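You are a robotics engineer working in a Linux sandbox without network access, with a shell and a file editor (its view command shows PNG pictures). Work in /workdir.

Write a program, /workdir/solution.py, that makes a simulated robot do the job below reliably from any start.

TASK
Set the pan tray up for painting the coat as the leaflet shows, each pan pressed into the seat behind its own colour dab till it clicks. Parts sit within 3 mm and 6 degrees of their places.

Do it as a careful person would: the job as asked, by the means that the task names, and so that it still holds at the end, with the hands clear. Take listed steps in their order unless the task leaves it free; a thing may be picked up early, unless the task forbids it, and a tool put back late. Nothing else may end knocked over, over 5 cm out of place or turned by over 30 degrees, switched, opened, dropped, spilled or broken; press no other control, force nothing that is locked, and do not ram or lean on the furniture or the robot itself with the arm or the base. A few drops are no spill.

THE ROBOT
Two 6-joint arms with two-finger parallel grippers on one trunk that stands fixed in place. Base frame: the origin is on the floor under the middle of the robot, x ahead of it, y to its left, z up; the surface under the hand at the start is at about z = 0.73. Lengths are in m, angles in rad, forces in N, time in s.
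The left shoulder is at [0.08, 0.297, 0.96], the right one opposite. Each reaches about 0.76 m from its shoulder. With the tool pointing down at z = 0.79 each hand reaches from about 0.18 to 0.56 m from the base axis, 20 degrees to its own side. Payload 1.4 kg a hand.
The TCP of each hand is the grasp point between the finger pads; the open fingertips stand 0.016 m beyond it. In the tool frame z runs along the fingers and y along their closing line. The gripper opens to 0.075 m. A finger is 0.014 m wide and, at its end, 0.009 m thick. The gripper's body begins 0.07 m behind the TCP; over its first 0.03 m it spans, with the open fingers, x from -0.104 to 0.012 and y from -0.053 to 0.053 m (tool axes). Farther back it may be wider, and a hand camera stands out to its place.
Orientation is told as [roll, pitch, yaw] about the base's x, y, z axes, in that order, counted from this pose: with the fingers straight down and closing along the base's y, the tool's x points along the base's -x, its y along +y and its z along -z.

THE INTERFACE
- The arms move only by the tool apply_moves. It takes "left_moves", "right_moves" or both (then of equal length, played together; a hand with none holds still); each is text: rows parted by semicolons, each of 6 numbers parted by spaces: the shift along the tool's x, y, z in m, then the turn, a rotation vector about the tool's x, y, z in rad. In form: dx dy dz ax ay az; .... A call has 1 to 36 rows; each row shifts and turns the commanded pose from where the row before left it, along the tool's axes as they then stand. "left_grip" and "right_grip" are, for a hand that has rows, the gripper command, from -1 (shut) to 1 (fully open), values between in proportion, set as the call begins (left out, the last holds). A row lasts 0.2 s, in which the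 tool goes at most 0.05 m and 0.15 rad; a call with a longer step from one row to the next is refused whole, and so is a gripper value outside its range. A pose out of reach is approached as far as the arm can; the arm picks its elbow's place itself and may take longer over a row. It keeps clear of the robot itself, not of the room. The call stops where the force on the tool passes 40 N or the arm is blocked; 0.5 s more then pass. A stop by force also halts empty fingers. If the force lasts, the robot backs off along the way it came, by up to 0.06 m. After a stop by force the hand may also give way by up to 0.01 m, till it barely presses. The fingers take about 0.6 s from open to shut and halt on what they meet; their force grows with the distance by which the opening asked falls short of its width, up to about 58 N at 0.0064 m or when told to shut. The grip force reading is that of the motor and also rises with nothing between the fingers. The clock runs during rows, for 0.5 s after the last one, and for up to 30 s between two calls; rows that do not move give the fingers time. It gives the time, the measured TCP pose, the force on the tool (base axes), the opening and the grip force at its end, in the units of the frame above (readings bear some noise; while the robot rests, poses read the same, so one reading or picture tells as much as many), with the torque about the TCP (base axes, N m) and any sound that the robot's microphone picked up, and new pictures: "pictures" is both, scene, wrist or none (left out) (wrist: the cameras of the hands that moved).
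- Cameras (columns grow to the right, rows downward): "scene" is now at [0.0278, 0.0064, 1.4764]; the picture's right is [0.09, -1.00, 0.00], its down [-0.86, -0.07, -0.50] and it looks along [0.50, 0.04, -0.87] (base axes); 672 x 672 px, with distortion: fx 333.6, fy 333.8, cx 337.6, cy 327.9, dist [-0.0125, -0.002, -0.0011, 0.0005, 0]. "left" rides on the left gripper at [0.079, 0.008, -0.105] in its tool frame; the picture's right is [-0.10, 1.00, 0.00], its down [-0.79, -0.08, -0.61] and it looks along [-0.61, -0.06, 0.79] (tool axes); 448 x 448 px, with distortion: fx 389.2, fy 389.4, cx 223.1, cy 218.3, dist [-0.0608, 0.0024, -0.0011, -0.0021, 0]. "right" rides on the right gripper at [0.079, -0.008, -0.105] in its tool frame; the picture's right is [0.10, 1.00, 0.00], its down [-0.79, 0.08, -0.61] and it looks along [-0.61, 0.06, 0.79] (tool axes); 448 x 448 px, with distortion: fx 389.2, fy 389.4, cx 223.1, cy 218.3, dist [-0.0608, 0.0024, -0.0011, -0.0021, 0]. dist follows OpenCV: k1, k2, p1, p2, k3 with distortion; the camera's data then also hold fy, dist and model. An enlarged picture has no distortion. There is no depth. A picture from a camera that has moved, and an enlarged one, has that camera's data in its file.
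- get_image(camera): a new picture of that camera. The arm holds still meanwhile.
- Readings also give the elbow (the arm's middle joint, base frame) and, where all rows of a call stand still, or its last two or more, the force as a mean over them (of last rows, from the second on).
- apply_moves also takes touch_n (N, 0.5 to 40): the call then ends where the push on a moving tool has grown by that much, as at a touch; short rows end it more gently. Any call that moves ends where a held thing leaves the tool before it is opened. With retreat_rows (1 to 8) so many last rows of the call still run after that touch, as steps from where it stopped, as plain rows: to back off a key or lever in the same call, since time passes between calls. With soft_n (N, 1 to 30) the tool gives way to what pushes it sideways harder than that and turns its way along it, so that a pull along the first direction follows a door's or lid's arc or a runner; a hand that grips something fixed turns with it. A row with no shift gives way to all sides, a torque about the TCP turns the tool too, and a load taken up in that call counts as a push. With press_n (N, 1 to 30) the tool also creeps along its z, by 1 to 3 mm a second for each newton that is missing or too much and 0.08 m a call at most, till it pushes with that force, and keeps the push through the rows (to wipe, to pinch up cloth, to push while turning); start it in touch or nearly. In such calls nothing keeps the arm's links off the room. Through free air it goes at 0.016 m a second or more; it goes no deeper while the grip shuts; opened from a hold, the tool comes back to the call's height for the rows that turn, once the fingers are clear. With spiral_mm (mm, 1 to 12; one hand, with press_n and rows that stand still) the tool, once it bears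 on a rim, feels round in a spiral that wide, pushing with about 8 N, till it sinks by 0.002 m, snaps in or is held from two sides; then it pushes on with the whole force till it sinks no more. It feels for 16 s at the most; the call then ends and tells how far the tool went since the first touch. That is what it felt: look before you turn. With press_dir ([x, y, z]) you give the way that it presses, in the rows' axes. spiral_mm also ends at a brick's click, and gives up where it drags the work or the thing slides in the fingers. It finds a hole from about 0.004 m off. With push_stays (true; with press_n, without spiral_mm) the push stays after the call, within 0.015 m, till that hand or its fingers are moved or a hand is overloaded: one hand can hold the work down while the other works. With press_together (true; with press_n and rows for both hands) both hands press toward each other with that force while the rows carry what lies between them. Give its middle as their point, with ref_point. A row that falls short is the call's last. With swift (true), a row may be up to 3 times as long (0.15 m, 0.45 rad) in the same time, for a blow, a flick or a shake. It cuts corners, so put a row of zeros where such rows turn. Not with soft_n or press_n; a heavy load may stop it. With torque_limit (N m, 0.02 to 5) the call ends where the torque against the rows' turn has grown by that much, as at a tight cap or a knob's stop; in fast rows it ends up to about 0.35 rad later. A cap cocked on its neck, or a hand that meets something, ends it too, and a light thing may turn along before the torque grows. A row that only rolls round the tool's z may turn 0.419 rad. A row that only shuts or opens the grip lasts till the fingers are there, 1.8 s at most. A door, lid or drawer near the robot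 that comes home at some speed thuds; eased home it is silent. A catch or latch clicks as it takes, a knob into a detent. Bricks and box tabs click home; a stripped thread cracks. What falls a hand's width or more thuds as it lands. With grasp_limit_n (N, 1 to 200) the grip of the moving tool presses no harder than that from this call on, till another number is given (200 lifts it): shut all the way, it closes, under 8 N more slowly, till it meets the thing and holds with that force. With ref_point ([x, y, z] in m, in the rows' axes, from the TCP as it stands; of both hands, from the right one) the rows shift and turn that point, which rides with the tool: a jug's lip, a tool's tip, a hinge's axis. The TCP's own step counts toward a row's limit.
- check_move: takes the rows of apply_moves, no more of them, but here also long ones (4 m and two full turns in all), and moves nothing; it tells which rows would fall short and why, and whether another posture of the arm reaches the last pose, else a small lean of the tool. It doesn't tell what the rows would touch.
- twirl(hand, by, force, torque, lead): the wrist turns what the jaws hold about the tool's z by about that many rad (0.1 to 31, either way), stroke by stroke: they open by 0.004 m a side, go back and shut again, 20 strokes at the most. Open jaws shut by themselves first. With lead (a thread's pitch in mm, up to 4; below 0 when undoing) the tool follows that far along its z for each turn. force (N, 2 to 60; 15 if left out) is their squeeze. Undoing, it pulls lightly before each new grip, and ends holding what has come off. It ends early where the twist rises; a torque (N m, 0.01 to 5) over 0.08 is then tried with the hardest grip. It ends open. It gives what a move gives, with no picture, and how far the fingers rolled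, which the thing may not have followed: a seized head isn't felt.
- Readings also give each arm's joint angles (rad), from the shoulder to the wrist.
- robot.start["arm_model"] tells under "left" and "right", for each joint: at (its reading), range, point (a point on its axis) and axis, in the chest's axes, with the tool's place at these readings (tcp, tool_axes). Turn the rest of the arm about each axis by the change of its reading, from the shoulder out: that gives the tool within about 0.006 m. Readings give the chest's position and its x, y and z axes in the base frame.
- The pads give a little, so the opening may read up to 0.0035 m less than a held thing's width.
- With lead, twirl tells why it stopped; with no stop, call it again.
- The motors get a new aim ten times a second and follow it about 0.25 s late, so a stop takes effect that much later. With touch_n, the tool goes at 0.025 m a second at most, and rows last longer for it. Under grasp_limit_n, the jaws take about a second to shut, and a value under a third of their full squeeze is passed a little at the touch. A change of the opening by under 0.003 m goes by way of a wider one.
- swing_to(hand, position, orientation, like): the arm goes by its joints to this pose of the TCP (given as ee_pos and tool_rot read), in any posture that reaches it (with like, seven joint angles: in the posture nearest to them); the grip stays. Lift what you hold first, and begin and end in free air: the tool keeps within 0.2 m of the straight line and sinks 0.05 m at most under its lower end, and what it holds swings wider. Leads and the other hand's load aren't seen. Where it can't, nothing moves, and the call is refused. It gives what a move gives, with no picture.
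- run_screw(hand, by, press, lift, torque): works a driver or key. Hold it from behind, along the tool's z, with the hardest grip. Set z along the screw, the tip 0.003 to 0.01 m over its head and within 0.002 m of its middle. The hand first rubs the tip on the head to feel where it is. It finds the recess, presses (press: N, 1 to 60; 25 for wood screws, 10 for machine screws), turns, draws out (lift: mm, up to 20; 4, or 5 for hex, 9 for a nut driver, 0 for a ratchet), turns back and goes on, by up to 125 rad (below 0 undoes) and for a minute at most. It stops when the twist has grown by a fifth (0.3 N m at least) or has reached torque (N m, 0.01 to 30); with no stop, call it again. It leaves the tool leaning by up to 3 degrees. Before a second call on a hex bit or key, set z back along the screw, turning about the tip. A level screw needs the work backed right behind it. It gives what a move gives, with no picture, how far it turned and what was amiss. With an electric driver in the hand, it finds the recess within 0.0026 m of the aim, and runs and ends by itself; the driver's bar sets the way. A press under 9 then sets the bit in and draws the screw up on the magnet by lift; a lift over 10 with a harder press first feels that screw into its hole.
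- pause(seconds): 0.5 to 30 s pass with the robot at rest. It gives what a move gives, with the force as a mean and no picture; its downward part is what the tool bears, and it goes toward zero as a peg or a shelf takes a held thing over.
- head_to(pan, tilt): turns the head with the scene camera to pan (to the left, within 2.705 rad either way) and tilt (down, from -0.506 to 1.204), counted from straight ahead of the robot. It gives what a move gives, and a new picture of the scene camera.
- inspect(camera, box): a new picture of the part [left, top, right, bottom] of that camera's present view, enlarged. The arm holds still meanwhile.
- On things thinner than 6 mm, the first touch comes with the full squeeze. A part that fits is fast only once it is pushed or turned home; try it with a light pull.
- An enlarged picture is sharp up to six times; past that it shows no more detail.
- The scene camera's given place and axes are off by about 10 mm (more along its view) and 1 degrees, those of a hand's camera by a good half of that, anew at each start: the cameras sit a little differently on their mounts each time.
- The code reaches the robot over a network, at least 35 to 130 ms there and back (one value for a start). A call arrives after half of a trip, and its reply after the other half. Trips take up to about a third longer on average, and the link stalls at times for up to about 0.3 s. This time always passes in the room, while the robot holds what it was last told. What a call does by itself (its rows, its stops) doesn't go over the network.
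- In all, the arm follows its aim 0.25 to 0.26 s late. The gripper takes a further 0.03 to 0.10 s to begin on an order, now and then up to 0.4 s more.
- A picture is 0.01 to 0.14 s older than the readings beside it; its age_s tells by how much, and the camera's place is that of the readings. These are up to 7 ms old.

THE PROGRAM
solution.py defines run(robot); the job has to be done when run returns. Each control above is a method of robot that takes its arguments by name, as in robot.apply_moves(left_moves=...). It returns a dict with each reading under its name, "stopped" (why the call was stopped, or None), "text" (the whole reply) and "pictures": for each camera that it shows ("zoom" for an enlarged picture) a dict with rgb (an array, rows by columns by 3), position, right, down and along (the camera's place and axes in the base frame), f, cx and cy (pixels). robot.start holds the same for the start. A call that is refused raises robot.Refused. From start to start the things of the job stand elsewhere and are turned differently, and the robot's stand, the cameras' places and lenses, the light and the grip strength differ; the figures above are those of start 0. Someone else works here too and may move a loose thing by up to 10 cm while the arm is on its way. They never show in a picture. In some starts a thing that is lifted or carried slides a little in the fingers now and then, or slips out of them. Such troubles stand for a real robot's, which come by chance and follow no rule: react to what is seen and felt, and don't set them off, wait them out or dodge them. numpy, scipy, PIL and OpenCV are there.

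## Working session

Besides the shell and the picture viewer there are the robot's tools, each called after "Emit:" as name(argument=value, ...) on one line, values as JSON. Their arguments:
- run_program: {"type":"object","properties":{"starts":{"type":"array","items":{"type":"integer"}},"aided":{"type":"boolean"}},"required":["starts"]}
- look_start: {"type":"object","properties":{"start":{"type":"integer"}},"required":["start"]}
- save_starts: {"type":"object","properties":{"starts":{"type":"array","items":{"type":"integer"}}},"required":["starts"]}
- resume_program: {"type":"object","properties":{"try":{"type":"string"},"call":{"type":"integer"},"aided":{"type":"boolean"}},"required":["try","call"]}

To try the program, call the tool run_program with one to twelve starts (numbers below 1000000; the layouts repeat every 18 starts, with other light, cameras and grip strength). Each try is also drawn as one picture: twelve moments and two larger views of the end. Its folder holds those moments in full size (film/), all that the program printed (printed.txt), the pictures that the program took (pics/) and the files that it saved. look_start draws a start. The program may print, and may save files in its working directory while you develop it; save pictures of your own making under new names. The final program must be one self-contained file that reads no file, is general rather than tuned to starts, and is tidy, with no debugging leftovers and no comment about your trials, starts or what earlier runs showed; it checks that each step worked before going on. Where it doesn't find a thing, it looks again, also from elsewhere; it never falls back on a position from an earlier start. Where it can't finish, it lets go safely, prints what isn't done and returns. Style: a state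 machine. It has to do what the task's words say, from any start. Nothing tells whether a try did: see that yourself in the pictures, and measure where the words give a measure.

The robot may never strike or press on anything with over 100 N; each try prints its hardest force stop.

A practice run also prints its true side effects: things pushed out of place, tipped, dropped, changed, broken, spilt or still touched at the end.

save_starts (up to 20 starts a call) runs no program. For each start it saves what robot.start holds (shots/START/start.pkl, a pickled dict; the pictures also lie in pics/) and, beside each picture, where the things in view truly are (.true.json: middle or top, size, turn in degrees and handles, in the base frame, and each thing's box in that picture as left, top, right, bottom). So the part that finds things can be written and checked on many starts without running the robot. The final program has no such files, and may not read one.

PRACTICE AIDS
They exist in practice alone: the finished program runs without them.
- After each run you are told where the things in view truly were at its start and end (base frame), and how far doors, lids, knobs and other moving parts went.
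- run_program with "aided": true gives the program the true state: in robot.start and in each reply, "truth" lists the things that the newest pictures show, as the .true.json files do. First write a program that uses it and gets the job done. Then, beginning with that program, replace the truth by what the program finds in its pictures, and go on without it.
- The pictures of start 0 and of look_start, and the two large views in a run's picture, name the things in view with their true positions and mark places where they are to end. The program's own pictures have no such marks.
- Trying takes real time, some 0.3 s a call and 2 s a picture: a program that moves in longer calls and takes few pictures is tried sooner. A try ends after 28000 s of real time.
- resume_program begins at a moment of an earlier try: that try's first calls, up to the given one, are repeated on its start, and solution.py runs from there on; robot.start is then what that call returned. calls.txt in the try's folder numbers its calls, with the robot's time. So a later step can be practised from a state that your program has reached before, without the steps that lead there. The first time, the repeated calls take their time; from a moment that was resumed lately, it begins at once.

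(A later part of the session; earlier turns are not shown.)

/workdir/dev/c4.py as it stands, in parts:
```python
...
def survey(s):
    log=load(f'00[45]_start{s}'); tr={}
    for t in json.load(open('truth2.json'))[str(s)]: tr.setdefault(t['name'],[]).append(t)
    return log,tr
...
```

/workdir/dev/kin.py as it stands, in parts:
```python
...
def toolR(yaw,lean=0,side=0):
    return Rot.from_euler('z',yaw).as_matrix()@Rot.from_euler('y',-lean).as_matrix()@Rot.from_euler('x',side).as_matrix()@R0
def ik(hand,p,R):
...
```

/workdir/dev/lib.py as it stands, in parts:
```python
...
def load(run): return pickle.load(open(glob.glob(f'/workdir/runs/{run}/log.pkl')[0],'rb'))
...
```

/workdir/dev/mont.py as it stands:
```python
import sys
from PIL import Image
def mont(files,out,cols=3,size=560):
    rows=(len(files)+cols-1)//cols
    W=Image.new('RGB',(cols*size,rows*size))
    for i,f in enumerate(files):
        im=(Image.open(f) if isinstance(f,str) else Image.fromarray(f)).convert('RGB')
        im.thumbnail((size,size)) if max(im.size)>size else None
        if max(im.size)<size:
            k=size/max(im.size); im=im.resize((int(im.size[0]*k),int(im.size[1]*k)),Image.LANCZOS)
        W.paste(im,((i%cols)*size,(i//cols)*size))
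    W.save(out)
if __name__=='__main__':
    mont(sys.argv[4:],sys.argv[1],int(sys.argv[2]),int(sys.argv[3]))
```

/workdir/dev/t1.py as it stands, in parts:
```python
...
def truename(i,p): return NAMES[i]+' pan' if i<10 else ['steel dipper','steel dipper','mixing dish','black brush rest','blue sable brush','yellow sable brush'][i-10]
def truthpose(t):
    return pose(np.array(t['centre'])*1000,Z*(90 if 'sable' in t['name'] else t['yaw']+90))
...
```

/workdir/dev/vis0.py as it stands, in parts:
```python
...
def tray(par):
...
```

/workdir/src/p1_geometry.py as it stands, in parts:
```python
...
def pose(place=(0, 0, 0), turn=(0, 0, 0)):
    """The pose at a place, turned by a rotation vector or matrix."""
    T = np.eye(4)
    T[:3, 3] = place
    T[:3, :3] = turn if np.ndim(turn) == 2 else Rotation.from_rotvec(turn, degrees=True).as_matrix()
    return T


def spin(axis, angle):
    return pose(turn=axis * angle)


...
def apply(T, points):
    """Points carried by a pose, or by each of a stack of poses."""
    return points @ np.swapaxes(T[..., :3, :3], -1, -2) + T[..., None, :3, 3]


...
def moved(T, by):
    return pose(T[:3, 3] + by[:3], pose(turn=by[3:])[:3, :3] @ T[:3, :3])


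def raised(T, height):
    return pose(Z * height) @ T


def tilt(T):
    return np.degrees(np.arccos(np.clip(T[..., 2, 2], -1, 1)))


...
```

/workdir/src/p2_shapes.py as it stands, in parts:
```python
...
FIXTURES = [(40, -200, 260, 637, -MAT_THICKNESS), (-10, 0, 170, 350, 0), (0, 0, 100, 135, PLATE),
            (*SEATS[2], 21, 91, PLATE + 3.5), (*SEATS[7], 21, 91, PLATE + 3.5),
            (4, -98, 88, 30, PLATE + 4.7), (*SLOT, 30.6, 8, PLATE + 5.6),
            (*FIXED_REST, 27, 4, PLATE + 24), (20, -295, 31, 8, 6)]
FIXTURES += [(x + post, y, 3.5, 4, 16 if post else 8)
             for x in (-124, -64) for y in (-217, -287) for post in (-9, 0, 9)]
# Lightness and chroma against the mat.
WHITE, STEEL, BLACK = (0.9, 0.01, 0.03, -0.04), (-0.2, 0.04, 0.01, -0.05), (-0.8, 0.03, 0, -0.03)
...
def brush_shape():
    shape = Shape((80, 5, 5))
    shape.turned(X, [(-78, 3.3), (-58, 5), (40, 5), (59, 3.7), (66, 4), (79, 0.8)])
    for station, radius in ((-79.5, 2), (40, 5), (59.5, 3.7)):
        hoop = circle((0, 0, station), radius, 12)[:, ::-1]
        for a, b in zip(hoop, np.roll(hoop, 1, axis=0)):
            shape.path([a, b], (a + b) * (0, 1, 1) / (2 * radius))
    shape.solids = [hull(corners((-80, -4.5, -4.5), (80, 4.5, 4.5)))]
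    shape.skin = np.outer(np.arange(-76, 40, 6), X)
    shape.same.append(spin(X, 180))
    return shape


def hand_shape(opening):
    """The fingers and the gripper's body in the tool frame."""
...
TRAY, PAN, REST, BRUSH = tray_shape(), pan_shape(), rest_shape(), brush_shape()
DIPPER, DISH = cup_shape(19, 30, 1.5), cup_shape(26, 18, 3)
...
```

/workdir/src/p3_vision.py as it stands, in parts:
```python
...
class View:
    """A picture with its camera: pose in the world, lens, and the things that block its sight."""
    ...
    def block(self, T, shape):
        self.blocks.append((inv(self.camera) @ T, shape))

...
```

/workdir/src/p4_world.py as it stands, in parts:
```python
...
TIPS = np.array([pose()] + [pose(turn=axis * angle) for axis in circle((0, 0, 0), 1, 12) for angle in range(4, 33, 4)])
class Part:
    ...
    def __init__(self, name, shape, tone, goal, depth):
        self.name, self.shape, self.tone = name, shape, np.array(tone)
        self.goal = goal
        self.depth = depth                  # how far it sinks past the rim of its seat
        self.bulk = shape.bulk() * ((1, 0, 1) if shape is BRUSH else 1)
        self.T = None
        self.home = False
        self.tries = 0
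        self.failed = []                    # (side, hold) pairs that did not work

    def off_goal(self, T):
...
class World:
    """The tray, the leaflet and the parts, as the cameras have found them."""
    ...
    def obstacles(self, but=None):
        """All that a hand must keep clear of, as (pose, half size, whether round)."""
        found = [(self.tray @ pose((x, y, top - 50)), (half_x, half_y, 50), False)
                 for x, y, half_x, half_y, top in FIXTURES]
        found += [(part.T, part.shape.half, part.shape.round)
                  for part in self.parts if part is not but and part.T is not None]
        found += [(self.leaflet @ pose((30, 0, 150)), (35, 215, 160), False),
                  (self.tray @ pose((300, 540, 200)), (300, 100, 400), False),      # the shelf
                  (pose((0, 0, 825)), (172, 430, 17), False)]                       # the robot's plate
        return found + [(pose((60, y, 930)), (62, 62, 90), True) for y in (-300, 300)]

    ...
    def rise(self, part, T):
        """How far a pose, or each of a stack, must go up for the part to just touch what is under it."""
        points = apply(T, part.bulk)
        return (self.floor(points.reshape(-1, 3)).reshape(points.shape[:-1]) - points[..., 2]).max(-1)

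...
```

```bash
cd /workdir && cat dev/lib.py dev/t1.py dev/c4.py dev/kin.py dev/explib.py
```

```text
import glob,pickle,json,sys,time
for _f in sorted(glob.glob('/workdir/src/p[0-9]*.py')): exec(compile(open(_f).read(),_f,'exec'))
sys.path.insert(0,'/workdir/dev')
from mont import mont
np.set_printoptions(suppress=True,linewidth=200,precision=2)
def load(run): return pickle.load(open(glob.glob(f'/workdir/runs/{run}/log.pkl')[0],'rb'))
def draw(view,items,k=2,gamma=0.7,crop=None):
    im=cv2.resize(np.uint8(255*(view.rgb/255.)**gamma),None,fx=k,fy=k,interpolation=cv2.INTER_CUBIC)
    cols=[(255,0,0),(0,200,0),(0,120,255),(255,0,255),(255,160,0)]
    for j,(shape,T) in enumerate(items):
        for u,w in view.outline(shape,T)[1]:
            cv2.circle(im,(int(((u+.5)*k-.5)*16),int(((w+.5)*k-.5)*16)),18,cols[j%5],-1,cv2.LINE_AA,4)
    if crop is not None:
        u,w=(np.array(crop[:2])*k).astype(int);r=int(crop[2]*k)
        im=cv2.copyMakeBorder(im,r,r,r,r,0)[max(w,0):max(w,0)+2*r,max(u,0):max(u,0)+2*r]
    return im
def ortho(view,T,ext,res=0.1,grid=5,gamma=0.6):
    "picture rectified onto the plane z=0 of pose T"
    A,B=np.meshgrid(np.arange(ext[0],ext[1],res),np.arange(ext[2],ext[3],res))
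    im=view.sample(view.project(apply(T,np.stack([A,B,0*A],-1).reshape(-1,3))).reshape(*A.shape,2),view.rgb)
    im=np.uint8(255*(im/255.)**gamma).copy();o=im.copy()
    for x in np.arange(np.ceil(ext[0]/grid)*grid,ext[1],grid): cv2.line(o,(int(round((x-ext[0])/res)),0),(int(round((x-ext[0])/res)),9999),(255,0,0) if x==0 else (0,200,255),1)
    for x in np.arange(np.ceil(ext[2]/grid)*grid,ext[3],grid): cv2.line(o,(0,int(round((x-ext[2])/res))),(9999,int(round((x-ext[2])/res))),(255,0,0) if x==0 else (0,200,255),1)
    return cv2.addWeighted(im,.55,o,.45,0)
def stack(ims,out):
    w=max(i.shape[1] for i in ims)
    cv2.imwrite(out,np.vstack([cv2.copyMakeBorder(i,0,4,0,w-i.shape[1],0) for i in ims])[...,::-1])
from c4 import *
cams=pickle.load(open('cams.pkl','rb'))
NAMES=['white','lemon yellow','chestnut orange','crimson red','rose pink','violet','ultramarine blue','olive green','umber brown','black']
def truename(i,p): return NAMES[i]+' pan' if i<10 else ['steel dipper','steel dipper','mixing dish','black brush rest','blue sable brush','yellow sable brush'][i-10]
def truthpose(t):
    return pose(np.array(t['centre'])*1000,Z*(90 if 'sable' in t['name'] else t['yaw']+90))
def world_for(s):
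    log,tr=survey(s);TR=pose(np.r_[np.array(tr['pan tray'][0]['centre'][:2])*1000,738])
    vs=[View(log[i][2]['pictures']['zoom'],cams[s]) for i in (3,4)]
    w=World(TR,find_leaflet(vs,TR),[WHITE]*10);w.take_light(vs[0]);w=World(TR,w.leaflet,read_dabs(vs[0],TR))
    return log,tr,vs,w
if __name__=='__main__':
  ims=[]
  for s in map(int,sys.argv[1:]):
    t0=time.time();log,tr,vs,w=world_for(s)
    v0=View(log[2][2]['pictures']['scene']);T=find_tray(v0);t1=time.time()
    w.search(vs)
    L=inv(w.tray)@w.leaflet
    out=f'{s} t {t1-t0:.1f} {time.time()-t1:.1f} tray {None if T is None else gap(w.tray,T).round(0)} leaf {L[:3,3].round(0)} {Rotation.from_matrix(L[:3,:3]).as_euler("xyz",degrees=True).round(0)}'
    errs=[]
    for i,p in enumerate(w.parts):
        if p.T is None: out+=f'\n    MISSING {p.name}';continue
        t=min(tr[truename(i,p)],key=lambda t:norm(truthpose(t)[:3,3]-p.T[:3,3]));g=gap(likest(p.shape,truthpose(t),p.T),p.T);tt=t['tilt']%90
        errs.append(norm(g[:3]))
        if norm(g[:3])>3 or abs(g[5])>5 or abs(tilt(p.T)-tt)>3: out+=f'\n    {p.name} {g.round(1)} tilt {tilt(p.T):.0f} true {tt}'
    print(out,'max',np.round(max(errs),1),flush=True)
    pickle.dump((w.tray,w.leaflet,[p.T for p in w.parts]),open(f'/tmp/world{s}.pkl','wb'))
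    ims+=[draw(v,[(p.shape,p.T) for p in w.parts if p.T is not None]+[(LEAFLET,w.leaflet)]) for v in vs]
  mont(ims[:4],'/tmp/a.png',2,800)
from lib import *
import glob
def survey(s):
    log=load(f'00[45]_start{s}'); tr={}
    for t in json.load(open('truth2.json'))[str(s)]: tr.setdefault(t['name'],[]).append(t)
    return log,tr
def tpose(t):
    return pose(np.array(t['centre'])*1000,Z*(t['yaw']+90))
if __name__=='__main__':
  acc=[]
  for s in range(0,18,2):
    log,tr=survey(s)
    TR=pose(np.r_[np.array(tr['pan tray'][0]['centre'][:2])*1000,738])
    vs=[View(log[i][2]['pictures']['zoom']) for i in (3,4)]
    t0=time.time()
    T,sup,sd=locate(vs[0],TRAY,TR,(20,20,15,1.5,1.5,1.5),40)
    T,sup,sd=fit(vs,TRAY,T,(20,20,15,1.5,1.5,1.5),TR)
    C=TR@inv(T)
    for v in vs: v.camera=C@v.camera
    M,ms,msd=fit(vs,MAT,TR@pose((-10,0,0)),(10,10,10,1,1,1))
    print(s,gap(TR,T),round(sup,2),sd,'mat',gap(TR,M),round(ms,2),round(time.time()-t0,2))
    P=[]
    for n in tr:
        if n.endswith(' pan'):
            Tp=tpose(tr[n][0]);F,sp,_=fit(vs[:1],PAN,Tp,(5,5,.1,.1,.1,5));P.append(np.r_[gap(Tp,F),sp])
    print('  pans',np.mean(P,0),np.std(P,0))
    acc.append([ortho(vs[1],pose(TR[:3,3]+(x,-252,13))@spin(Z,90),(-90,90,-15,15),0.13).astype(float) for x in (-124,-64)])
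  acc=np.mean(acc,0).astype(np.uint8)
  stack([acc[0],acc[1],draw(vs[0],[(TRAY,TR),(MAT,M)],2,crop=(500,350,300))],'/tmp/a.png')
import numpy as np
from scipy.spatial.transform import Rotation as Rot
R0=np.diag([-1.,1,-1])
def toolR(yaw,lean=0,side=0):
    return Rot.from_euler('z',yaw).as_matrix()@Rot.from_euler('y',-lean).as_matrix()@Rot.from_euler('x',side).as_matrix()@R0
def ik(hand,p,R):
    base=np.array([0.06,0.3 if hand=='left' else -0.3,0.96])
    w2=p-0.044*R[:,0]-0.1663*R[:,2]-base
    az=np.arctan2(w2[1],w2[0])
    Rz=Rot.from_euler('z',-az).as_matrix()
    Rl=Rz@R; w=Rz@w2
    z=Rl[:,2]
    phi=np.arctan2(z[0],z[2])%(2*np.pi)
    d=np.array([np.sin(phi),0,np.cos(phi)])
    w1=w-0.074*d-np.array([0.02,0,0])
    D=np.hypot(w1[0],w1[2])
    L1,L2,off=0.264,0.25224,np.arctan2(0.06,0.245)
    c=(D*D-L1*L1-L2*L2)/(2*L1*L2)
    if abs(c)>1: return None,D
    e=np.arccos(c)
    q1=np.arctan2(w1[0],w1[2])-np.arctan2(L2*np.sin(e),L1+L2*np.cos(e))
    q3=e+off; q4=phi-q1-q3
    M=Rot.from_euler('y',-phi).as_matrix()@Rl
    q5=np.arctan2(-M[1,2],M[2,2]); q6=np.arctan2(-M[0,1],M[0,0])
    return np.array([az,q1,q3,q4,q5,q6]),D
def ok(q):
    return q is not None and -1.5<q[1]<2.0 and q[2]<3.0 and abs(q[3])<1.5 and abs(q[4])<1.5 and abs(q[5])<2.0
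if __name__=='__main__':
    print(ik('left',np.array([0.3038,0.2502,0.9566]),R0))
    for tx,ty in [(0.55,-0.02),(0.55,0.03),(0.55,0.08),(0.5,0.13),(0.5,-0.02),(0.45,0.03),(0.35,0.03)]:
        print('tray',tx,ty)
        for nm,dx,dys in (('back',0.07,[0.108,0.07,0.032,-0.006,-0.044]),('front',0.005,[0.108,0.07,0.032,-0.006,-0.044]),('dip',0.068,[-0.1]),('dip',0.01,[-0.1]),('dish',-0.055,[-0.1])):
            out=[]
            for dy in dys:
                p=np.array([tx+dx,ty+dy,0.765])
                s=''
                for h in ('left','right'):
                    best=None
                    for lean in range(0,70):
                        q,D=ik(h,p,toolR(0,np.radians(lean)))
                        if ok(q) and D<0.508: best=lean;break
                    s+=f'{h[0]}{best} '
                out.append(s)
            print('  ',nm,' | '.join(out))
import numpy as np, pickle, time
from scipy.spatial.transform import Rotation as Rot
R0=np.diag([-1.,1,-1])
def toolR(yaw=0,lean=0,side=0):
    return Rot.from_euler('z',yaw,degrees=True).as_matrix()@Rot.from_euler('y',-lean,degrees=True).as_matrix()@Rot.from_euler('x',side,degrees=True).as_matrix()@R0
class Bot:
    def __init__(s,robot):
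        s.robot=robot; s.r=robot.start; s.log=[('start',{},robot.start,'')]
    def call(s,name,tag='',**k):
        t=time.time()
        r=getattr(s.robot,name)(**k)
        s.log.append((name,k,r,tag))
        if 'left_ee_pos' in r: s.r=r
        return r
    def pose(s,h):
        return np.array(s.r[h+'_ee_pos']),Rot.from_euler('xyz',s.r[h+'_tool_rot']).as_matrix()@R0
    def rows(s,p0,Ra,p1,Rb,step=0.03,astep=0.12,n=None):
        rv=Rot.from_matrix(Ra.T@Rb).as_rotvec()
        n=n or int(max(1,np.ceil(np.linalg.norm(p1-p0)/step),np.ceil(np.linalg.norm(rv)/astep)))
        out=[];R=Ra
        for i in range(n):
            d=R.T@(p1-p0)/n
            out.append(' '.join(f'{v:.6f}' for v in (*d,*(rv/n))))
            R=R@Rot.from_rotvec(rv/n).as_matrix()
        return out
    def go(s,h,p,R,tag='',still=0,step=0.03,**k):
        p0,Ra=s.pose(h)
        rows=s.rows(p0,Ra,np.array(p,float),R,step)+['0 0 0 0 0 0']*still
        r=s.call('apply_moves',tag,**{h+'_moves':';'.join(rows)},**k)
        s.show(h,tag,p,R); return r
    def rel(s,h,d,tag='',still=0,step=0.03,**k):
        p0,Ra=s.pose(h)
        return s.go(h,p0+np.array(d),Ra,tag,still,step,**k)
    def show(s,h,tag,p=None,R=None):
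        p1,Rb=s.pose(h)
        e='' if p is None else f' err {np.round((p1-p)*1000,1)} {np.round(Rot.from_matrix(Rb@R.T).as_rotvec(degrees=True),1)}'
        print(f"{len(s.log)-1} {tag} t={s.r['time_s']} {h} {p1}{e} F={s.r[h+'_contact_force']} w={s.r[h+'_width']} st={s.r['stopped']}")
    def save(s):
        pickle.dump(s.log,open('log.pkl','wb'))
```

View /workdir/start0/pics/000_scene.png

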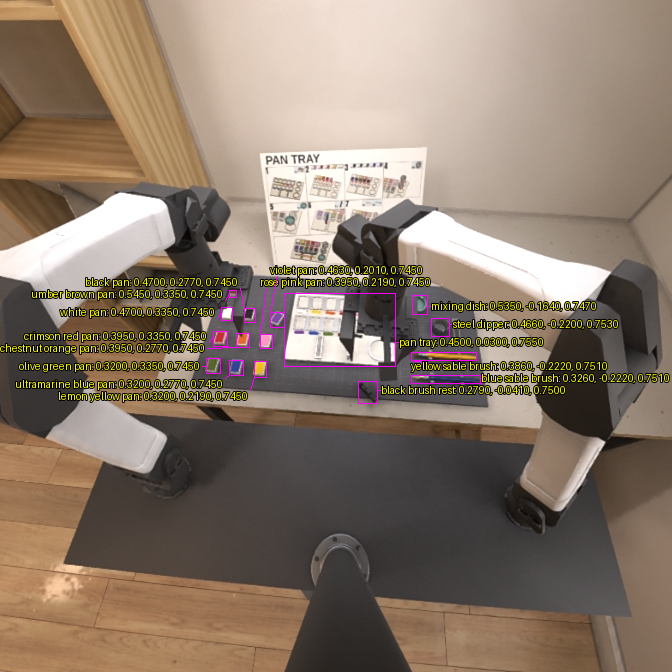

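```bash
cd /workdir && ls runs | tr '\n' ' '; cat dev/e4.py; cat dev/mont.py; ls runs/006_start0 runs/006_start0/pics | head -60; python3 -c "
import json
t=json.load(open('dev/truth2.json'))
for x in t['0']: print(x)
"
```

```text
002_start0 003_start0 004_start0 004_start1 004_start2 004_start3 004_start4 004_start5 004_start6 004_start7 004_start8 005_start10 005_start11 005_start12 005_start13 005_start14 005_start15 005_start16 005_start17 005_start9 006_start0 007_start12 import re
def run(robot):
    b=Bot(robot)
    t0=time.time()
    b.go('left',[0.22,0.45,0.98],toolR(),'park')
    b.go('right',[0.36,-0.25,0.90],toolR(),'park')
    p0,Ra=b.pose('right');res=[]
    for y in (-0.42,-0.3,-0.15,0.0):
      for z in (0.76,0.80,0.85):
        for yaw in (-90,-45,0,45,90,135):
          for lean in (-20,0,15,30):
            R=toolR(yaw,lean);mid=np.array([0.42,y,z]);end=np.array([0.14,y,z])
            t=b.robot.check_move(right_moves=';'.join(b.rows(p0,Ra,mid,R,n=4)+b.rows(mid,R,end,R,n=28)))['text']
            res.append((y,z,yaw,lean,t))
    for y in (-0.3,0.0):
        for yaw,lean in ((0,0),(0,30),(0,50),(90,0)):
            R=toolR(yaw,lean);mid=np.array([0.40,y,0.77]);
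            for x0 in (0.40,0.48,0.56,0.64,0.72):
                a=np.array([x0,y,0.77]);end=a+[0.08,0,0]
                t=b.robot.check_move(right_moves=';'.join(b.rows(p0,Ra,a,R,n=4)+b.rows(a,R,end,R,n=32)))['text']
                if 'every' not in t: print(y,yaw,lean,x0,t[:400]);break
    print('real',time.time()-t0)
    pickle.dump(res,open('res.pkl','wb'))
import sys
from PIL import Image
def mont(files,out,cols=3,size=560):
    rows=(len(files)+cols-1)//cols
    W=Image.new('RGB',(cols*size,rows*size))
    for i,f in enumerate(files):
        im=(Image.open(f) if isinstance(f,str) else Image.fromarray(f)).convert('RGB')
        im.thumbnail((size,size)) if max(im.size)>size else None
        if max(im.size)<size:
            k=size/max(im.size); im=im.resize((int(im.size[0]*k),int(im.size[1]*k)),Image.LANCZOS)
        W.paste(im,((i%cols)*size,(i//cols)*size))
    W.save(out)
if __name__=='__main__':
    mont(sys.argv[4:],sys.argv[1],int(sys.argv[2]),int(sys.argv[3]))
runs/006_start0:
calls.txt
film
film.png
log.pkl
pics
printed.txt
solution.py

runs/006_start0/pics:
000_left.json
000_left.png
000_right.json
000_right.png
000_scene.json
000_scene.png
011_right.json
011_right.png
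013_zoom.json
013_zoom.png
014_right.json
014_right.png
015_zoom.json
015_zoom.png
016_right.json
016_right.png
017_right.json
017_right.png
019_right.json
019_right.png
020_zoom.json
020_zoom.png
021_right.json
021_right.png
022_zoom.json
022_zoom.png
023_right.json
023_right.png
025_zoom.json
025_zoom.png
027_left.json
027_left.png
029_zoom.json
029_zoom.png
031_left.json
031_left.png
032_left.json
032_left.png
034_left.json
034_left.png
036_left.json
036_left.png
037_left.json
037_left.png
039_left.json
039_left.png
041_left.json
041_left.png
042_left.json
042_left.png
{'name': 'steel dipper', 'centre': [0.706, -0.298, 0.745], 'size': [0.039, 0.038, 0.03], 'yaw': -108.0, 'tilt': 0, 'foot_top_z': [0.73, 0.76]}
{'name': 'steel dipper', 'centre': [0.466, -0.22, 0.753], 'size': [0.039, 0.038, 0.03], 'yaw': 25.0, 'tilt': 0, 'foot_top_z': [0.738, 0.768]}
{'name': 'mixing dish', 'centre': [0.535, -0.164, 0.747], 'size': [0.052, 0.052, 0.018], 'yaw': -10.0, 'tilt': 0, 'foot_top_z': [0.738, 0.756]}
{'name': 'black brush rest', 'centre': [0.279, -0.041, 0.75], 'size': [0.008, 0.054, 0.024], 'yaw': -45.0, 'tilt': 0, 'foot_top_z': [0.738, 0.762]}
{'name': 'blue sable brush', 'centre': [0.326, -0.222, 0.751], 'size': [0.01, 0.01, 0.16], 'yaw': -180.0, 'tilt': 90, 'foot_top_z': [0.745, 0.757]}
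{'name': 'yellow sable brush', 'centre': [0.386, -0.222, 0.751], 'size': [0.01, 0.01, 0.16], 'yaw': -180.0, 'tilt': 90, 'foot_top_z': [0.745, 0.757]}
{'name': 'olive green pan', 'centre': [0.32, 0.335, 0.745], 'size': [0.024, 0.034, 0.014], 'yaw': -90.0, 'tilt': 0, 'foot_top_z': [0.738, 0.752]}
{'name': 'ultramarine blue pan', 'centre': [0.32, 0.277, 0.745], 'size': [0.024, 0.034, 0.014], 'yaw': -90.0, 'tilt': 0, 'foot_top_z': [0.738, 0.752]}
{'name': 'lemon yellow pan', 'centre': [0.32, 0.219, 0.745], 'size': [0.024, 0.034, 0.014], 'yaw': -90.0, 'tilt': 0, 'foot_top_z': [0.738, 0.752]}
{'name': 'crimson red pan', 'centre': [0.395, 0.335, 0.745], 'size': [0.024, 0.034, 0.014], 'yaw': -90.0, 'tilt': 0, 'foot_top_z': [0.738, 0.752]}
{'name': 'chestnut orange pan', 'centre': [0.395, 0.277, 0.745], 'size': [0.024, 0.034, 0.014], 'yaw': -90.0, 'tilt': 0, 'foot_top_z': [0.738, 0.752]}
{'name': 'rose pink pan', 'centre': [0.395, 0.219, 0.745], 'size': [0.024, 0.034, 0.014], 'yaw': -90.0, 'tilt': 0, 'foot_top_z': [0.738, 0.752]}
{'name': 'white pan', 'centre': [0.47, 0.335, 0.745], 'size': [0.024, 0.034, 0.014], 'yaw': -90.0, 'tilt': 0, 'foot_top_z': [0.738, 0.752]}
{'name': 'black pan', 'centre': [0.47, 0.277, 0.745], 'size': [0.024, 0.034, 0.014], 'yaw': -90.0, 'tilt': 0, 'foot_top_z': [0.738, 0.752]}
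{'name': 'violet pan', 'centre': [0.463, 0.201, 0.745], 'size': [0.024, 0.034, 0.014], 'yaw': -112.0, 'tilt': 0, 'foot_top_z': [0.738, 0.752]}
{'name': 'umber brown pan', 'centre': [0.545, 0.335, 0.745], 'size': [0.024, 0.034, 0.014], 'yaw': -90.0, 'tilt': 0, 'foot_top_z': [0.738, 0.752]}
{'name': 'pan tray', 'centre': [0.45, 0.03, 0.755], 'yaw': -90, 'tilt': 0}
```

```bash
cd /workdir && cat dev/e2.py; echo ------; cat dev/c9.py; echo -----; cat dev/t3.py; df -h /workdir | tail -1; cat runs/006_start0/pics/011_right.json; cat runs/006_start0/pics/013_zoom.json; cat runs/006_start0/calls.txt | cut -c1-150 | head -20
```

```text
def run(robot):
    b=Bot(robot)
    t0=time.time()
    rows={}
    for h,y in (('left',0.45),('right',-0.45)):
        p0,Ra=b.pose(h)
        rows[h+'_moves']=';'.join(b.rows(p0,Ra,np.array([0.22,y,0.98]),toolR(),n=12))
    b.call('apply_moves','park',**rows)
    b.call('head_to','head',pan=0.0,tilt=1.05)
    b.call('inspect','L',camera='scene',box=[90,190,360,460])
    b.call('inspect','R',camera='scene',box=[310,190,580,460])
    print('real',time.time()-t0)
    b.save()
------
from c4 import *
cams=pickle.load(open('cams.pkl','rb'))
ims=[]
for s in (12,5,1,15):
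    log,tr=survey(s);TR=pose(np.r_[np.array(tr['pan tray'][0]['centre'][:2])*1000,730])
    vs=[View(log[i][2]['pictures']['zoom'],cams[s]) for i in (3,4)]
    F=TR@pose(turn=np.array([[0,-1,0],[-1,0,0],[0,0,-1.]]))
    a=ortho(vs[0],F,(-500,0,-400,250),1,50,1);b=ortho(vs[1],F,(0,500,-400,250),1,50,1)
    ims.append(np.hstack([a,b]))
cv2.imwrite('/tmp/a.png',cv2.resize(np.vstack([np.hstack(ims[:2]),np.hstack(ims[2:])]),None,fx=.85,fy=.85,interpolation=cv2.INTER_AREA)[...,::-1])
-----
from t1 import *
ims=[]
for s,i in ((4,10),(7,11),(7,13),(8,11),(8,13),(11,10),(11,11),(12,12),(5,11),(9,11)):
    log,tr=survey(s);v=View(log[4][2]['pictures']['zoom'],cams[s]);_,_,Ts=pickle.load(open(f'/tmp/world{s}.pkl','rb'))
    sh={10:DIPPER,11:DIPPER,12:DISH,13:REST}[i];c=(*v.project(Ts[i][:3,3]),40)
    ims.append(np.vstack([draw(v,[],4,crop=c),draw(v,[(sh,Ts[i])],4,crop=c)]))
stack([np.hstack(ims[:5]),np.hstack(ims[5:])],'/tmp/a.png')
/dev/vda        252G  1.8G   80G   3% /
{"position": [0.3446, -0.2302, 0.8823], "right": [-0.0999, 0.9948, -0.021], "down": [0.6133, 0.0782, 0.7859], "along": [0.7834, 0.0656, -0.618], "f": 389.2, "cx": 223.1, "cy": 218.3, "fy": 389.4, "dist": [-0.0608, 0.0024, -0.0011, -0.0021, 0], "model": "radial", "age_s": 0.022}{"position": [0.3446, -0.2303, 0.8824], "right": [-0.1001, 0.9947, -0.0205], "down": [0.6133, 0.0779, 0.7859], "along": [0.7834, 0.0661, -0.618], "f": 767.9, "cx": 221.4, "cy": 296.9, "age_s": 0.029}1 2.6 s apply_moves
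2 2.8 s check_move
3 3.0 s check_move
4 3.1 s check_move
5 3.3 s check_move
6 3.5 s check_move
7 3.6 s check_move
8 3.8 s check_move
9 3.9 s check_move
10 4.1 s check_move
11 6.1 s apply_moves
12 6.3 s inspect
13 7.5 s apply_moves
14 7.7 s inspect
15 10.6 s apply_moves
16 13.7 s apply_moves
17 15.9 s apply_moves
18 16.1 s inspect
19 18.4 s apply_moves
20 18.6 s inspect
```

```bash
cd /workdir && cat > src/p5_arm.py <<'EOF'


# ---------------------------------------------------------------------------------- the arms

SHOULDER, WRIST, LONGEST = np.array([60.0, 300, 960]), np.array([-44, 0, -166.3]), 512.0
CAMERA = np.array([79.0, 8, -105])
DOWN = np.diag([-1.0, 1, -1])
OPEN = 75.0
STILL = "0 0 0 0 0 0"


class Trouble(Exception):
    """A step did not work."""


def posture(side, T):
    """For a tool pose, or a stack: the arm's swing, its wrist's place out and up, and the wrist's angles."""
    x, y, z = np.moveaxis(T[..., :3, :3], -2, 0)
    wrist = T[..., :3, 3] + T[..., :3, :3] @ WRIST - SHOULDER * (1, side, 1)
    swing = np.arctan2(wrist[..., 1:2], wrist[..., :1])
    ahead, aside = np.cos(swing) * x + np.sin(swing) * y, np.cos(swing) * y - np.sin(swing) * x
    pitch = np.arctan2(ahead[..., 2:], z[..., 2:]) % (2 * np.pi)
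    first = np.cos(pitch) * ahead - np.sin(pitch) * z
    return np.concatenate([swing, norm(wrist[..., :2], axis=-1, keepdims=True) - 20 - 74 * np.sin(pitch),
                           wrist[..., 2:] - 74 * np.cos(pitch), pitch, -np.arcsin(aside[..., 2:].clip(-1, 1)),
                           np.arctan2(-first[..., 1:2], first[..., :1])], -1)


def tools_in(side, postures):
    """The tool poses of a stack of postures."""
    swing, out, up, pitch, yaw, roll = postures.T
    radius = out + 20 + 74 * np.sin(pitch)
    T = np.tile(np.eye(4), (len(postures), 1, 1))
    T[:, :3, :3] = (Rotation.from_euler("ZYX", np.c_[swing, pitch, yaw])
                    * Rotation.from_rotvec(np.outer(roll, Z))).as_matrix()
    T[:, :3, 3] = (np.c_[radius * np.cos(swing), radius * np.sin(swing), up + 74 * np.cos(pitch)]
                   + SHOULDER * (1, side, 1) - T[:, :3, :3] @ WRIST)
    return T


def slack(postures):
    """How far postures are from the arm's nearest limit, in degrees or, for its stretch, in mm."""
    swing, out, up, pitch, yaw, roll = np.moveaxis(postures, -1, 0)
    stretch = np.hypot(out, up)
    bend = np.arccos(((stretch ** 2 - 264 ** 2 - 252.2 ** 2) / (2 * 264 * 252.2)).clip(-1, 1))
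    shoulder = np.arctan2(out, up) - np.arctan2(252.2 * np.sin(bend), 264 + 252.2 * np.cos(bend))
    elbow = bend + 0.24
    left = [1.9 - abs(swing), 1.5 + shoulder, 3.0 - elbow, 1.53 - abs(pitch - shoulder - elbow),
            1.53 - abs(yaw), 2.05 - abs(roll)]
    return np.minimum(np.degrees(np.min(left, axis=0)), LONGEST - stretch)


def hand_cloud(opening):
    """Points over the hand in the tool frame, each with the room that it asks for."""
    points = []
    for z in (16, 12, 8, 3, -3, -9, -15, -24, -34, -45, -57, -70):
        back, thick = np.interp(-z, (-16, -8, 15, 70), (-7, -9, -28, -80)), np.interp(-z, (15, 70), (9, 29))
        points += [(x, side * (opening / 2 + out), z, max(0, -z / 20)) for side in (1, -1) for out in (0, thick)
                   for x in np.linspace(back, 7 if z > 10 else 8.5, 4)]
    points += [(x, y, z, 9) for z, half in ((-72, 53), (-105, 70)) for y in np.linspace(-half, half, 7)
               for x in np.linspace(-102, 10, 6) if z > -100 or x in (-102, 10)]
    points += [(79, y, -105, 24) for y in (-8, 8)] + [(x, 0, -112, 22) for x in (30, 55)] + [(*WRIST, 50)]
    return np.array(points, float)


def clearance(obstacles, poses, cloud):
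    """For each of a stack of poses, how far a cloud of points that it carries stays from the obstacles."""
    points = apply(poses.astype(np.float32), cloud[:, :3].astype(np.float32))
    least = np.full(points.shape[:-1], 99, np.float32)
    for T, half, is_round in obstacles:
        near = (abs(points - T[:3, 3]) < abs(T[:3, :3]) @ half + 55).all(-1)
        local = abs((points[near] - T[:3, 3]) @ T[:3, :3])
        if is_round:
            local[:, :2] = norm(local[:, :2], axis=1, keepdims=True) * (1, 0)
        beyond = local - half
        least[near] = np.minimum(least[near], norm(beyond.clip(0), axis=1) + beyond.max(1).clip(None, 0))
    return (least - cloud[:, 3]).min(-1)


class Arm:
    """One arm, with what its camera has taught about where the hand truly is."""

    def __init__(self, robot, name):
        self.robot, self.name = robot, name
        self.side = 1 if name == "left" else -1
        self.fixes = []                     # (posture, shift and turn from the read pose to the true one)
        self.opening = OPEN                 # as last ordered
        self.ready = False                  # whether the camera's mount has been measured
        self.note(robot.start)
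        told = inv(self.read) @ View(robot.start["pictures"][name]).told
        self.mount = pose(CAMERA * (1, self.side, 1), told[:3, :3])
        self.rest = pose((220, 450 * self.side, 980), DOWN)

    def note(self, reply):
        turn = Rotation.from_euler("xyz", reply[self.name + "_tool_rot"]).as_matrix()
        self.read = pose(1000 * np.array(reply[self.name + "_ee_pos"]), turn @ DOWN)
        self.width = 1000 * reply[self.name + "_width"]
        self.reply = reply

    def apart(self, T):
        """How far the arm's posture at a pose is from that of each fix."""
        postures = np.reshape([fix[0] for fix in self.fixes], (-1, 6))
        return norm((postures - posture(self.side, T)) / (1, 250, 250, 1, 1, 2), axis=1)

    def error(self, T):
        weights = 1 / (self.apart(T) ** 2 + 0.02 ** 2) ** 2
        return weights @ [fix[1] for fix in self.fixes] / weights.sum() if self.fixes else np.zeros(6)

    @property
    def tool(self):
        return moved(self.read, self.error(self.read))

    def reading_for(self, T):
        return moved(T, -self.error(moved(T, -self.error(T))))

    def learn(self, tool):
        """Notes where the tool truly is now."""
        self.fixes = [fix for fix, apart in zip(self.fixes, self.apart(self.read)) if apart > 0.15]
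        self.fixes.append((posture(self.side, self.read), gap(self.read, tool)))

    def order(self, rows, opening=None, **options):
        if opening is not None:
            options[self.name + "_grip"] = 2 * opening / OPEN - 1
            self.opening = opening
        self.note(self.robot.apply_moves(**{self.name + "_moves": ";".join(rows)}, **options))
        return self.reply

    def rows_through(self, readings, stride):
        rows, here = [], self.read
        for there in readings:
            step = gap(pose(), inv(here) @ there)
            count = int(max(norm(step[:3]) / stride, norm(step[3:]) / 7)) + 1
            for k in range(count):
                shift = pose(turn=-step[3:] * k / count)[:3, :3] @ step[:3] / count
                rows.append(" ".join(f"{value:.6f}" for value in np.r_[shift / 1000, np.radians(step[3:] / count)]))
            here = there
        return rows

    def follow(self, path, stride=35, opening=None):
        """Takes the tool through a list of true poses."""
        rows = self.rows_through([self.reading_for(T) for T in path], stride)
        for first in range(0, len(rows), 35):
            if self.order(rows[first:first + 35] + [STILL], opening)["stopped"]:
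                raise Trouble(f"the {self.name} arm was stopped: {self.reply['stopped']}")
            opening = None

    def steer(self, T, within=0.5, stride=10):
        """Takes the tool to a nearby pose, and mends what the soft joints leave undone."""
        for _ in range(4):
            self.follow([T], stride)
            miss = gap(self.tool, T)
            if norm(miss[:3]) < within and norm(miss[3:]) < 2 * within:
                return
        if norm(miss[:3]) > 3:
            raise Trouble(f"the {self.name} arm does not reach its aim")

    def grip(self, opening, **options):
        self.order([STILL], opening, **options)

    def reaches(self, T):
        postures = np.linspace(posture(self.side, self.read), posture(self.side, self.reading_for(T)), 6)
        rows = self.rows_through(tools_in(self.side, postures[1:]), 150)
        return len(rows) > 36 or "fall short" not in self.robot.check_move(**{self.name + "_moves": ";".join(rows)})["text"]

    def route(self, goal, obstacles, cloud, margin):
        """The lowest way that keeps a cloud of points clear, to a pose at or above a goal."""
        start = self.tool
        ends = posture(self.side, np.array([start, goal]))
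        count = int(max(norm(gap(start, goal)[:3]) / 22, np.degrees(abs(ends[1] - ends[0])[[0, 3, 4, 5]].max()) / 6)) + 2
        part = np.linspace(0, 1, count)
        slope = start[2, 3] + part * (goal[2, 3] - start[2, 3])
        best = None
        for lift, pull in itertools.product(range(0, 161, 8), (0, 60, -50, 130)):
            postures = np.linspace(*ends, count)
            postures[:, 1] -= pull * np.sin(np.pi * part)
            postures[:, 2] += np.maximum(slope, slope.min() + lift) - tools_in(self.side, postures)[:, 2, 3]
            postures[:, 1] = np.minimum(postures[:, 1], np.sqrt(LONGEST ** 2 - postures[:, 2] ** 2) - 1)
            path = tools_in(self.side, postures)
            room = min(clearance(obstacles, path, cloud).min(), margin + 2 * slack(postures)[1:].min(), margin)
            if best is None or room > best[0] + 1:
                best = room, list(path)
            if room >= margin:
                break
        room, path = best
        if room < 0:
            raise Trouble(f"the {self.name} arm has no free way")
        lower = np.array([raised(goal, height) for height in np.arange(path[-1][2, 3] - goal[2, 3], -1, -4)])
        clear = np.cumprod(clearance(obstacles, lower, cloud) >= room).sum()
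        return path + list(lower[1:clear][-1:])

    def see(self, box=None):
        """A picture of the hand's camera, with the fingers marked as hiding what they hide."""
        if box is None:
            view = View(self.robot.get_image(camera=self.name)["pictures"][self.name], self.tool @ self.mount)
        else:
            view = View(self.robot.inspect(camera=self.name, box=box)["pictures"]["zoom"], self.tool @ self.mount)
        view.block(self.tool, hand_shape(self.width))
        return view
EOF
cat > dev/t4.py <<'EOF'
from lib import *
import kin
rng=np.random.default_rng(0)
for k in range(5):
    R=kin.toolR(rng.uniform(-1,1),rng.uniform(-.3,.6),rng.uniform(-.3,.3));p=np.array([rng.uniform(.3,.55),rng.uniform(0,.4),.78])
    q,D=kin.ik('left',p,R);T=pose(p*1000,R);P=posture(1,T)
    print(q,D,P,np.hypot(*P[1:3]),slack(P),abs(tools_in(1,P[None])[0]-T).max())
print(hand_cloud(30).shape)
print(load('006_start0')[0][2]['arm_model']['left'])
EOF
cd dev && OMP_NUM_THREADS=1 python3 t4.py
```

```text
[0.29 0.44 2.22 0.55 0.27 0.01] 0.28409053642096277 [  0.29 279.45  51.12   3.2    0.27   0.01] 284.0905364209628 44.87291816337537 2.220446049250313e-16
[ 0.15  0.67  1.75  0.62 -0.26 -0.68] 0.37662967747679693 [  0.15 371.14  64.06   3.03  -0.26  -0.68] 376.6296774767969 52.12270350989964 5.684341886080802e-14
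[ 0.05  0.68  1.89  0.93 -0.02 -0.56] 0.3498755393274738 [  0.05 348.45  31.59   3.51  -0.02  -0.56] 349.8755393274738 34.121152186481154 5.684341886080802e-14
[-0.38  0.35  2.34 -0.02  0.1   0.24] 0.2564245651707017 [ -0.38 250.69  53.95   2.67   0.1    0.24] 256.4245651707018 37.65499522874639 2.220446049250313e-16
[-0.28  0.92  1.36  0.95 -0.2   0.67] 0.4379468104896887 [ -0.28 435.31  48.01   3.23  -0.2    0.67] 437.94681048968874 33.0197709520105 5.684341886080802e-14
(253, 4)
{'at': [0.16616, 0.08133, 0.0, 1.83452, 1.22662, 1.56172, 0.16685], 'range': [[-2.58309, 3.01942], [-1.53589, 2.05949], [0.0, 0.0], [0.03491, 3.05433], [-1.53589, 1.53589], [0.03491, 3.10669], [-2.05949, 2.05949]], 'point': [[0.06, 0.3, -0.0409], [0.0797, 0.2967, 0.0], [0.0797, 0.2967, 0.0], [0.1009, 0.2931, 0.2631], [0.3483, 0.2516, 0.2367], [0.3872, 0.2452, 0.1627], [0.3481, 0.2514, 0.1274]], 'axis': [[0.0, 0.0, -1.0], [0.1653, 0.9862, 0.0], [0.0, 0.0, 0.0], [0.1653, 0.9862, 0.0], [0.1653, 0.9862, 0.0], [0.9862, -0.1653, -0.001], [0.0025, 0.0088, 1.0]], 'slides': [False, False, False, False, False, False, False], 'tcp': [0.3038, 0.2502, -0.0035], 'tool_axes': [[-1.0, -0.0008, 0.0025], [-0.0008, 1.0, -0.0088], [-0.0025, -0.0088, -1.0]]}
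```

```bash
cd /workdir && cat > src/p6_plan.py <<'EOF'


# ---------------------------------------------------------------------------------- planning

RELEASE_PLAY = 1.8                          # how far each finger opens to let go
RELAY_COST = 4.0


class Holds:
    """The ways to pinch a shape: tool poses in its frame, widths, and the cost of a scant pinch."""

    def __init__(self, shape, face, axes):
        pad = np.array([(x, 0, z) for x in np.arange(-6.5, 7) for z in np.arange(-7.5, 16)])
        found = []
        for (axis, extra), angle, depth in itertools.product(axes, range(0, 360, 10), np.arange(-6, 10, 1.25)):
            H = spin(Z, 90 * axis[0]) @ spin(Y, angle) @ pose(Z * (depth - 16))
            area = (abs(apply(H, pad)) <= face).all(1).sum()
            if area > 25:
                found.append((H, 2 * shape.half @ axis, extra + 2 * np.log(250 / area)))
        self.poses, self.widths, self.costs = (np.array(column) for column in zip(*found))


HOLDS = {PAN: Holds(PAN, PAN.half, [(Y, 0), (X, 0.5)]), REST: Holds(REST, REST.half, [(Y, 0), (X, 1.5)]),
         DIPPER: Holds(DIPPER, (4, 19, 15), [(Y, 0)]), DISH: Holds(DISH, (4, 26, 9), [(Y, 0)]),
         BRUSH: Holds(BRUSH, (40, 5, 3), [(Y, 0)])}


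class Leg:
    """One carry of a part: with this arm and hold, from one pose of the part to another."""

    def __init__(self, cost, arm, part, index, start, play, end, last):
        self.cost, self.arm, self.last = cost, arm, last
        self.hold, self.width = HOLDS[part.shape].poses[index], HOLDS[part.shape].widths[index]
        self.start, self.end = start, end
        self.opening = min(self.width + 2 * play, OPEN)


def efforts(arm, shape, T, obstacles, play):
    """For each hold of a shape at a pose: its cost, and the look-alike pose that suits it best."""
    holds = HOLDS[shape]
    alike = T @ np.array(shape.same)
    tools = alike[:, None] @ holds.poses
    room = slack(posture(arm.side, tools)).clip(-1)
    lean, eye = 180 - tilt(tools), tools[..., 2, :3] @ CAMERA
    cost = 10 * np.exp(-room / 6) + (lean / 25) ** 2 + ((90 - eye).clip(0) / 40) ** 2
    cost[(room < 0) | (lean > 62)] = np.inf
    for width in np.unique(holds.widths):
        live = np.isfinite(cost) & (holds.widths == width)
        if live.any():
            clear = clearance(obstacles, tools[live], hand_cloud(width + 2 * play)).clip(0)
            cost[live] += np.where(clear > 0.8, 4 * np.exp(-clear / 1.5), np.inf)
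    return cost.min(0), alike[cost.argmin(0)]


def picks(arm, part, T, obstacles):
    """For each hold: the cost of taking a part up, its look-alike pose and each finger's play."""
    (wide, starts), (narrow, others) = (efforts(arm, part.shape, T, obstacles, play) for play in (7, 3.5))
    tight = narrow + 1.5 < wide
    cost = np.where(tight, narrow + 1.5, wide) + HOLDS[part.shape].costs
    starts = np.where(tight[:, None, None], others, starts)
    for failed_arm, tool in part.failed:
        if failed_arm is arm:
            cost += 3 * (np.sum((starts @ HOLDS[part.shape].poses)[:, :3, :3] * tool[:3, :3], axis=(1, 2)) > 2.95)
    return cost, starts, np.where(tight, 3.5, 7)


def free_spots(world, part, obstacles):
    """Roomy places on the mat, handy for both arms."""
    spots = np.array([world.tray @ pose((x, y, 0)) for x in range(-150, 136, 15) for y in range(-320, 321, 20)])
    standing = [(T, np.add(half, Z * 40), is_round) for T, half, is_round in obstacles[2:]]
    room = clearance(standing, spots, np.zeros((1, 4))) - part.shape.half.max()
    merit = room.clip(None, 30) - 0.06 * norm(spots[:, :2, 3] - (380, 0), axis=1)
    chosen = []
    for k in np.argsort(-merit):
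        if room[k] > 6 and len(chosen) < 7 and all(norm(spots[k] - other) > 60 for other in chosen):
            chosen.append(spots[k])
    return chosen


def plan_leg(world, arms, part):
    """The best next carry: home if one hold serves well for that, else to a spot on the mat."""
    obstacles = world.obstacles(but=part)
    taking = [picks(arm, part, part.T, obstacles) for arm in arms]
    seating = [efforts(arm, part.shape, part.goal, obstacles, RELEASE_PLAY) for arm in arms]

    def best(putting, extra, last):
        totals = [take[0] + put[0] * (2 if last else 1) + extra for take, put in zip(taking, putting)]
        a, k = np.unravel_index(np.argmin(totals), np.shape(totals))
        return Leg(totals[a][k], arms[a], part, k, taking[a][1][k], taking[a][2][k], putting[a][1][k], last)

    legs = [best(seating, 0, True)]
    least = min((HOLDS[part.shape].costs + 2 * cost).min() for cost, _ in seating)
    if legs[0].cost > min(cost.min() for cost, _, _ in taking) + least + RELAY_COST + 2 * part.relays:
        for spot, yaw in itertools.product(free_spots(world, part, obstacles), range(0, 180, 180 if part.shape.round else 30)):
            T = spot @ pose(Z * part.shape.half[2], Z * yaw)
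            putting = [efforts(arm, part.shape, T, obstacles, 7) for arm in arms]
            onward = min((put[0] + HOLDS[part.shape].costs + 2 * seat[0]).min() for put, seat in zip(putting, seating))
            legs.append(best(putting, onward + RELAY_COST + 2 * part.relays, False))
    leg = min(legs, key=lambda leg: leg.cost)
    return leg if np.isfinite(leg.cost) else None
EOF
python3 - <<'EOF'
import re
p='/workdir/src/p4_world.py';s=open(p).read()
s=s.replace("""        self.tries = 0
        self.failed = []                    # (side, hold) pairs that did not work
""","""        self.tries = self.relays = 0
        self.failed = []                    # (arm, tool pose) of the holds that did not work
""")
open(p,'w').write(s)
p='/workdir/src/p2_shapes.py';s=open(p).read()
s=s.replace("""    shape.same.append(spin(X, 180))
    return shape""","""    shape.same = [spin(X, roll + flip) for flip in (0, 180) for roll in (0, 10, -10, 20, -20)]
    return shape""")
s=s.replace("""FIXTURES += [(x + post, y, 3.5, 4, 16 if post else 8)
             for x in (-124, -64) for y in (-217, -287) for post in (-9, 0, 9)]
""","""BRUSH_STANDS = [(x, y) for x in (-124, -64) for y in (-217, -287)]
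FIXTURES += [(x, y, 12.5, 4, 8) for x, y in BRUSH_STANDS]
POSTS = [(x + side * 9, y, 3.5, 4, 16) for x, y in BRUSH_STANDS for side in (1, -1)]
""")
open(p,'w').write(s)
p='/workdir/src/p4_world.py';s=open(p).read()
s=s.replace("for x, y, half_x, half_y, top in FIXTURES]\n        found += [(part.T","for x, y, half_x, half_y, top in FIXTURES + POSTS]\n        found += [(part.T")
open(p,'w').write(s)
EOF
cat > dev/t5.py <<'EOF'
from t1 import *
class FR: pass
def true_world(s):
    log,tr=survey(s);TR=pose(np.r_[np.array(tr['pan tray'][0]['centre'][:2])*1000,738])
    _,leaf,Ts=pickle.load(open(f'/tmp/world{s}.pkl','rb'))
    w=World(TR,leaf,[WHITE]*10)
    for i,p in enumerate(w.parts):
        t=tr[truename(i,p)][1 if i==11 else 0];p.T=truthpose(t)
        if 3<t['tilt']<60:
            tips=pose(p.T[:3,3])@TIPS@pose(turn=p.T[:3,:3]);tips=tips[abs(tilt(tips)-t['tilt'])<2.1];p.T=tips[w.rise(p,tips).argmin()]
    r=FR();r.start=log[0][2]
    return w,[Arm(r,'left'),Arm(r,'right')]
def desc(leg):
    a,b=leg.start@leg.hold,leg.end@leg.hold
    return f"{leg.arm.name[0]} c{leg.cost:.1f} w{leg.width:.0f}/{leg.opening:.0f} lean {180-tilt(a):.0f} slack {slack(posture(leg.arm.side,a)):.0f},{slack(posture(leg.arm.side,b)):.0f}"+('' if leg.last else f' via {leg.end[:2,3].round(0)}')
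if __name__=='__main__':
  for s in map(int,sys.argv[1:]):
    w,arms=true_world(s);print('L',s,w.tray[:2,3]);t0=time.time();out=[]
    for i,p in enumerate(w.parts):
        o=f'{i}:'
        for k in range(3):
            leg=plan_leg(w,arms,p)
            if leg is None: o+=f' NONE {p.T[:3,3]}';break
            o+=' ['+desc(leg)+']';p.T=leg.end;p.relays+=1
            if leg.last: break
        p.T=p.goal
        if 'via' in o or 'NONE' in o or leg.cost>7 or len(sys.argv)==2: print('  ',o,flush=True)
    print('  t',round(time.time()-t0,1))
EOF
cd dev && ls /tmp/world*.pkl | wc -l; OMP_NUM_THREADS=1 python3 t5.py 0
```

```text
18
L 0 [450.  30.]
   0: [l c3.4 w34/48 lean 0 slack 38,26]
   1: [l c4.2 w34/48 lean 10 slack 38,30]
   2: [l c5.9 w34/48 lean 10 slack 33,14]
   3: [l c6.8 w24/38 lean 20 slack 42,36]
   4: [l c8.5 w24/38 lean 20 slack 44,15]
   5: [l c2.7 w24/38 lean 0 slack 38,35]
   6: [l c3.2 w34/48 lean 0 slack 37,36]
   7: [l c3.2 w34/48 lean 0 slack 37,31]
   8: [l c3.6 w34/48 lean 0 slack 30,23]
   9: [l c4.2 w34/48 lean 10 slack 32,28]
   10: [r c17.4 w38/52 lean 40 slack 16,70]
   11: [r c1.2 w38/52 lean 0 slack 44,33]
   12: [r c3.1 w52/66 lean 0 slack 29,43]
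   13: [l c1.1 w8/22 lean 0 slack 21,42]
   14: [r c2.4 w10/24 lean 0 slack 43,32]
   15: [r c2.5 w10/24 lean 0 slack 48,37]
  t 35.8
```

```bash
cd /workdir/dev && OMP_NUM_THREADS=1 python3 -m cProfile -s cumtime t5.py 0 | grep -v '^  *[0-9]*: ' | head -30
```

```text
L 0 [450.  30.]
  t 37.3
         1106615 function calls (1089913 primitive calls) in 38.591 seconds

   Ordered by: cumulative time

   ncalls  tottime  percall  cumtime  percall filename:lineno(function)
    528/1    0.007    0.000   38.597   38.597 {built-in method builtins.exec}
        1    0.001    0.001   38.597   38.597 t5.py:1(<module>)
       16    0.001    0.000   37.262    2.329 p6_plan.py:80(plan_leg)
      110    0.113    0.001   37.212    0.338 p6_plan.py:38(efforts)
      151   18.188    0.120   36.487    0.242 p5_arm.py:66(clearance)
    26720   14.854    0.001   14.854    0.001 {method 'reduce' of 'numpy.ufunc' objects}
       32    0.003    0.000   14.472    0.452 p6_plan.py:55(picks)
       96    0.001    0.000   14.469    0.151 p6_plan.py:57(<genexpr>)
     9465    0.041    0.000   10.825    0.001 {method 'all' of 'numpy.ndarray' objects}
     9465    0.016    0.000   10.784    0.001 _methods.py:66(_all)
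     6209    0.015    0.000    2.954    0.000 {method 'max' of 'numpy.ndarray' objects}
     6222    0.008    0.000    2.939    0.000 _methods.py:41(_amax)
       72    0.005    0.000    2.033    0.028 __init__.py:1(<module>)
    22577    1.815    0.000    1.815    0.000 {built-in method builtins.abs}
     7831    0.622    0.000    1.773    0.000 _linalg.py:2623(norm)
    642/1    0.005    0.000    1.300    1.300 <frozen importlib._bootstrap>:1349(_find_and_load)
    640/1    0.004    0.000    1.300    1.300 <frozen importlib._bootstrap>:1304(_find_and_load_unlocked)
    612/1    0.003    0.000    1.299    1.299 <frozen importlib._bootstrap>:911(_load_unlocked)
    501/1    0.002    0.000    1.299    1.299 <frozen importlib._bootstrap_external>:1017(exec_module)
   1508/3    0.010    0.000    1.299    0.433 <frozen importlib._bootstrap>:480(_call_with_frames_removed)
        1    0.000    0.000    1.298    1.298 t1.py:1(<module>)
        1    0.000    0.000    1.297    1.297 c4.py:1(<module>)
        1    0.001    0.001    1.295    1.295 lib.py:1(<module>)
```

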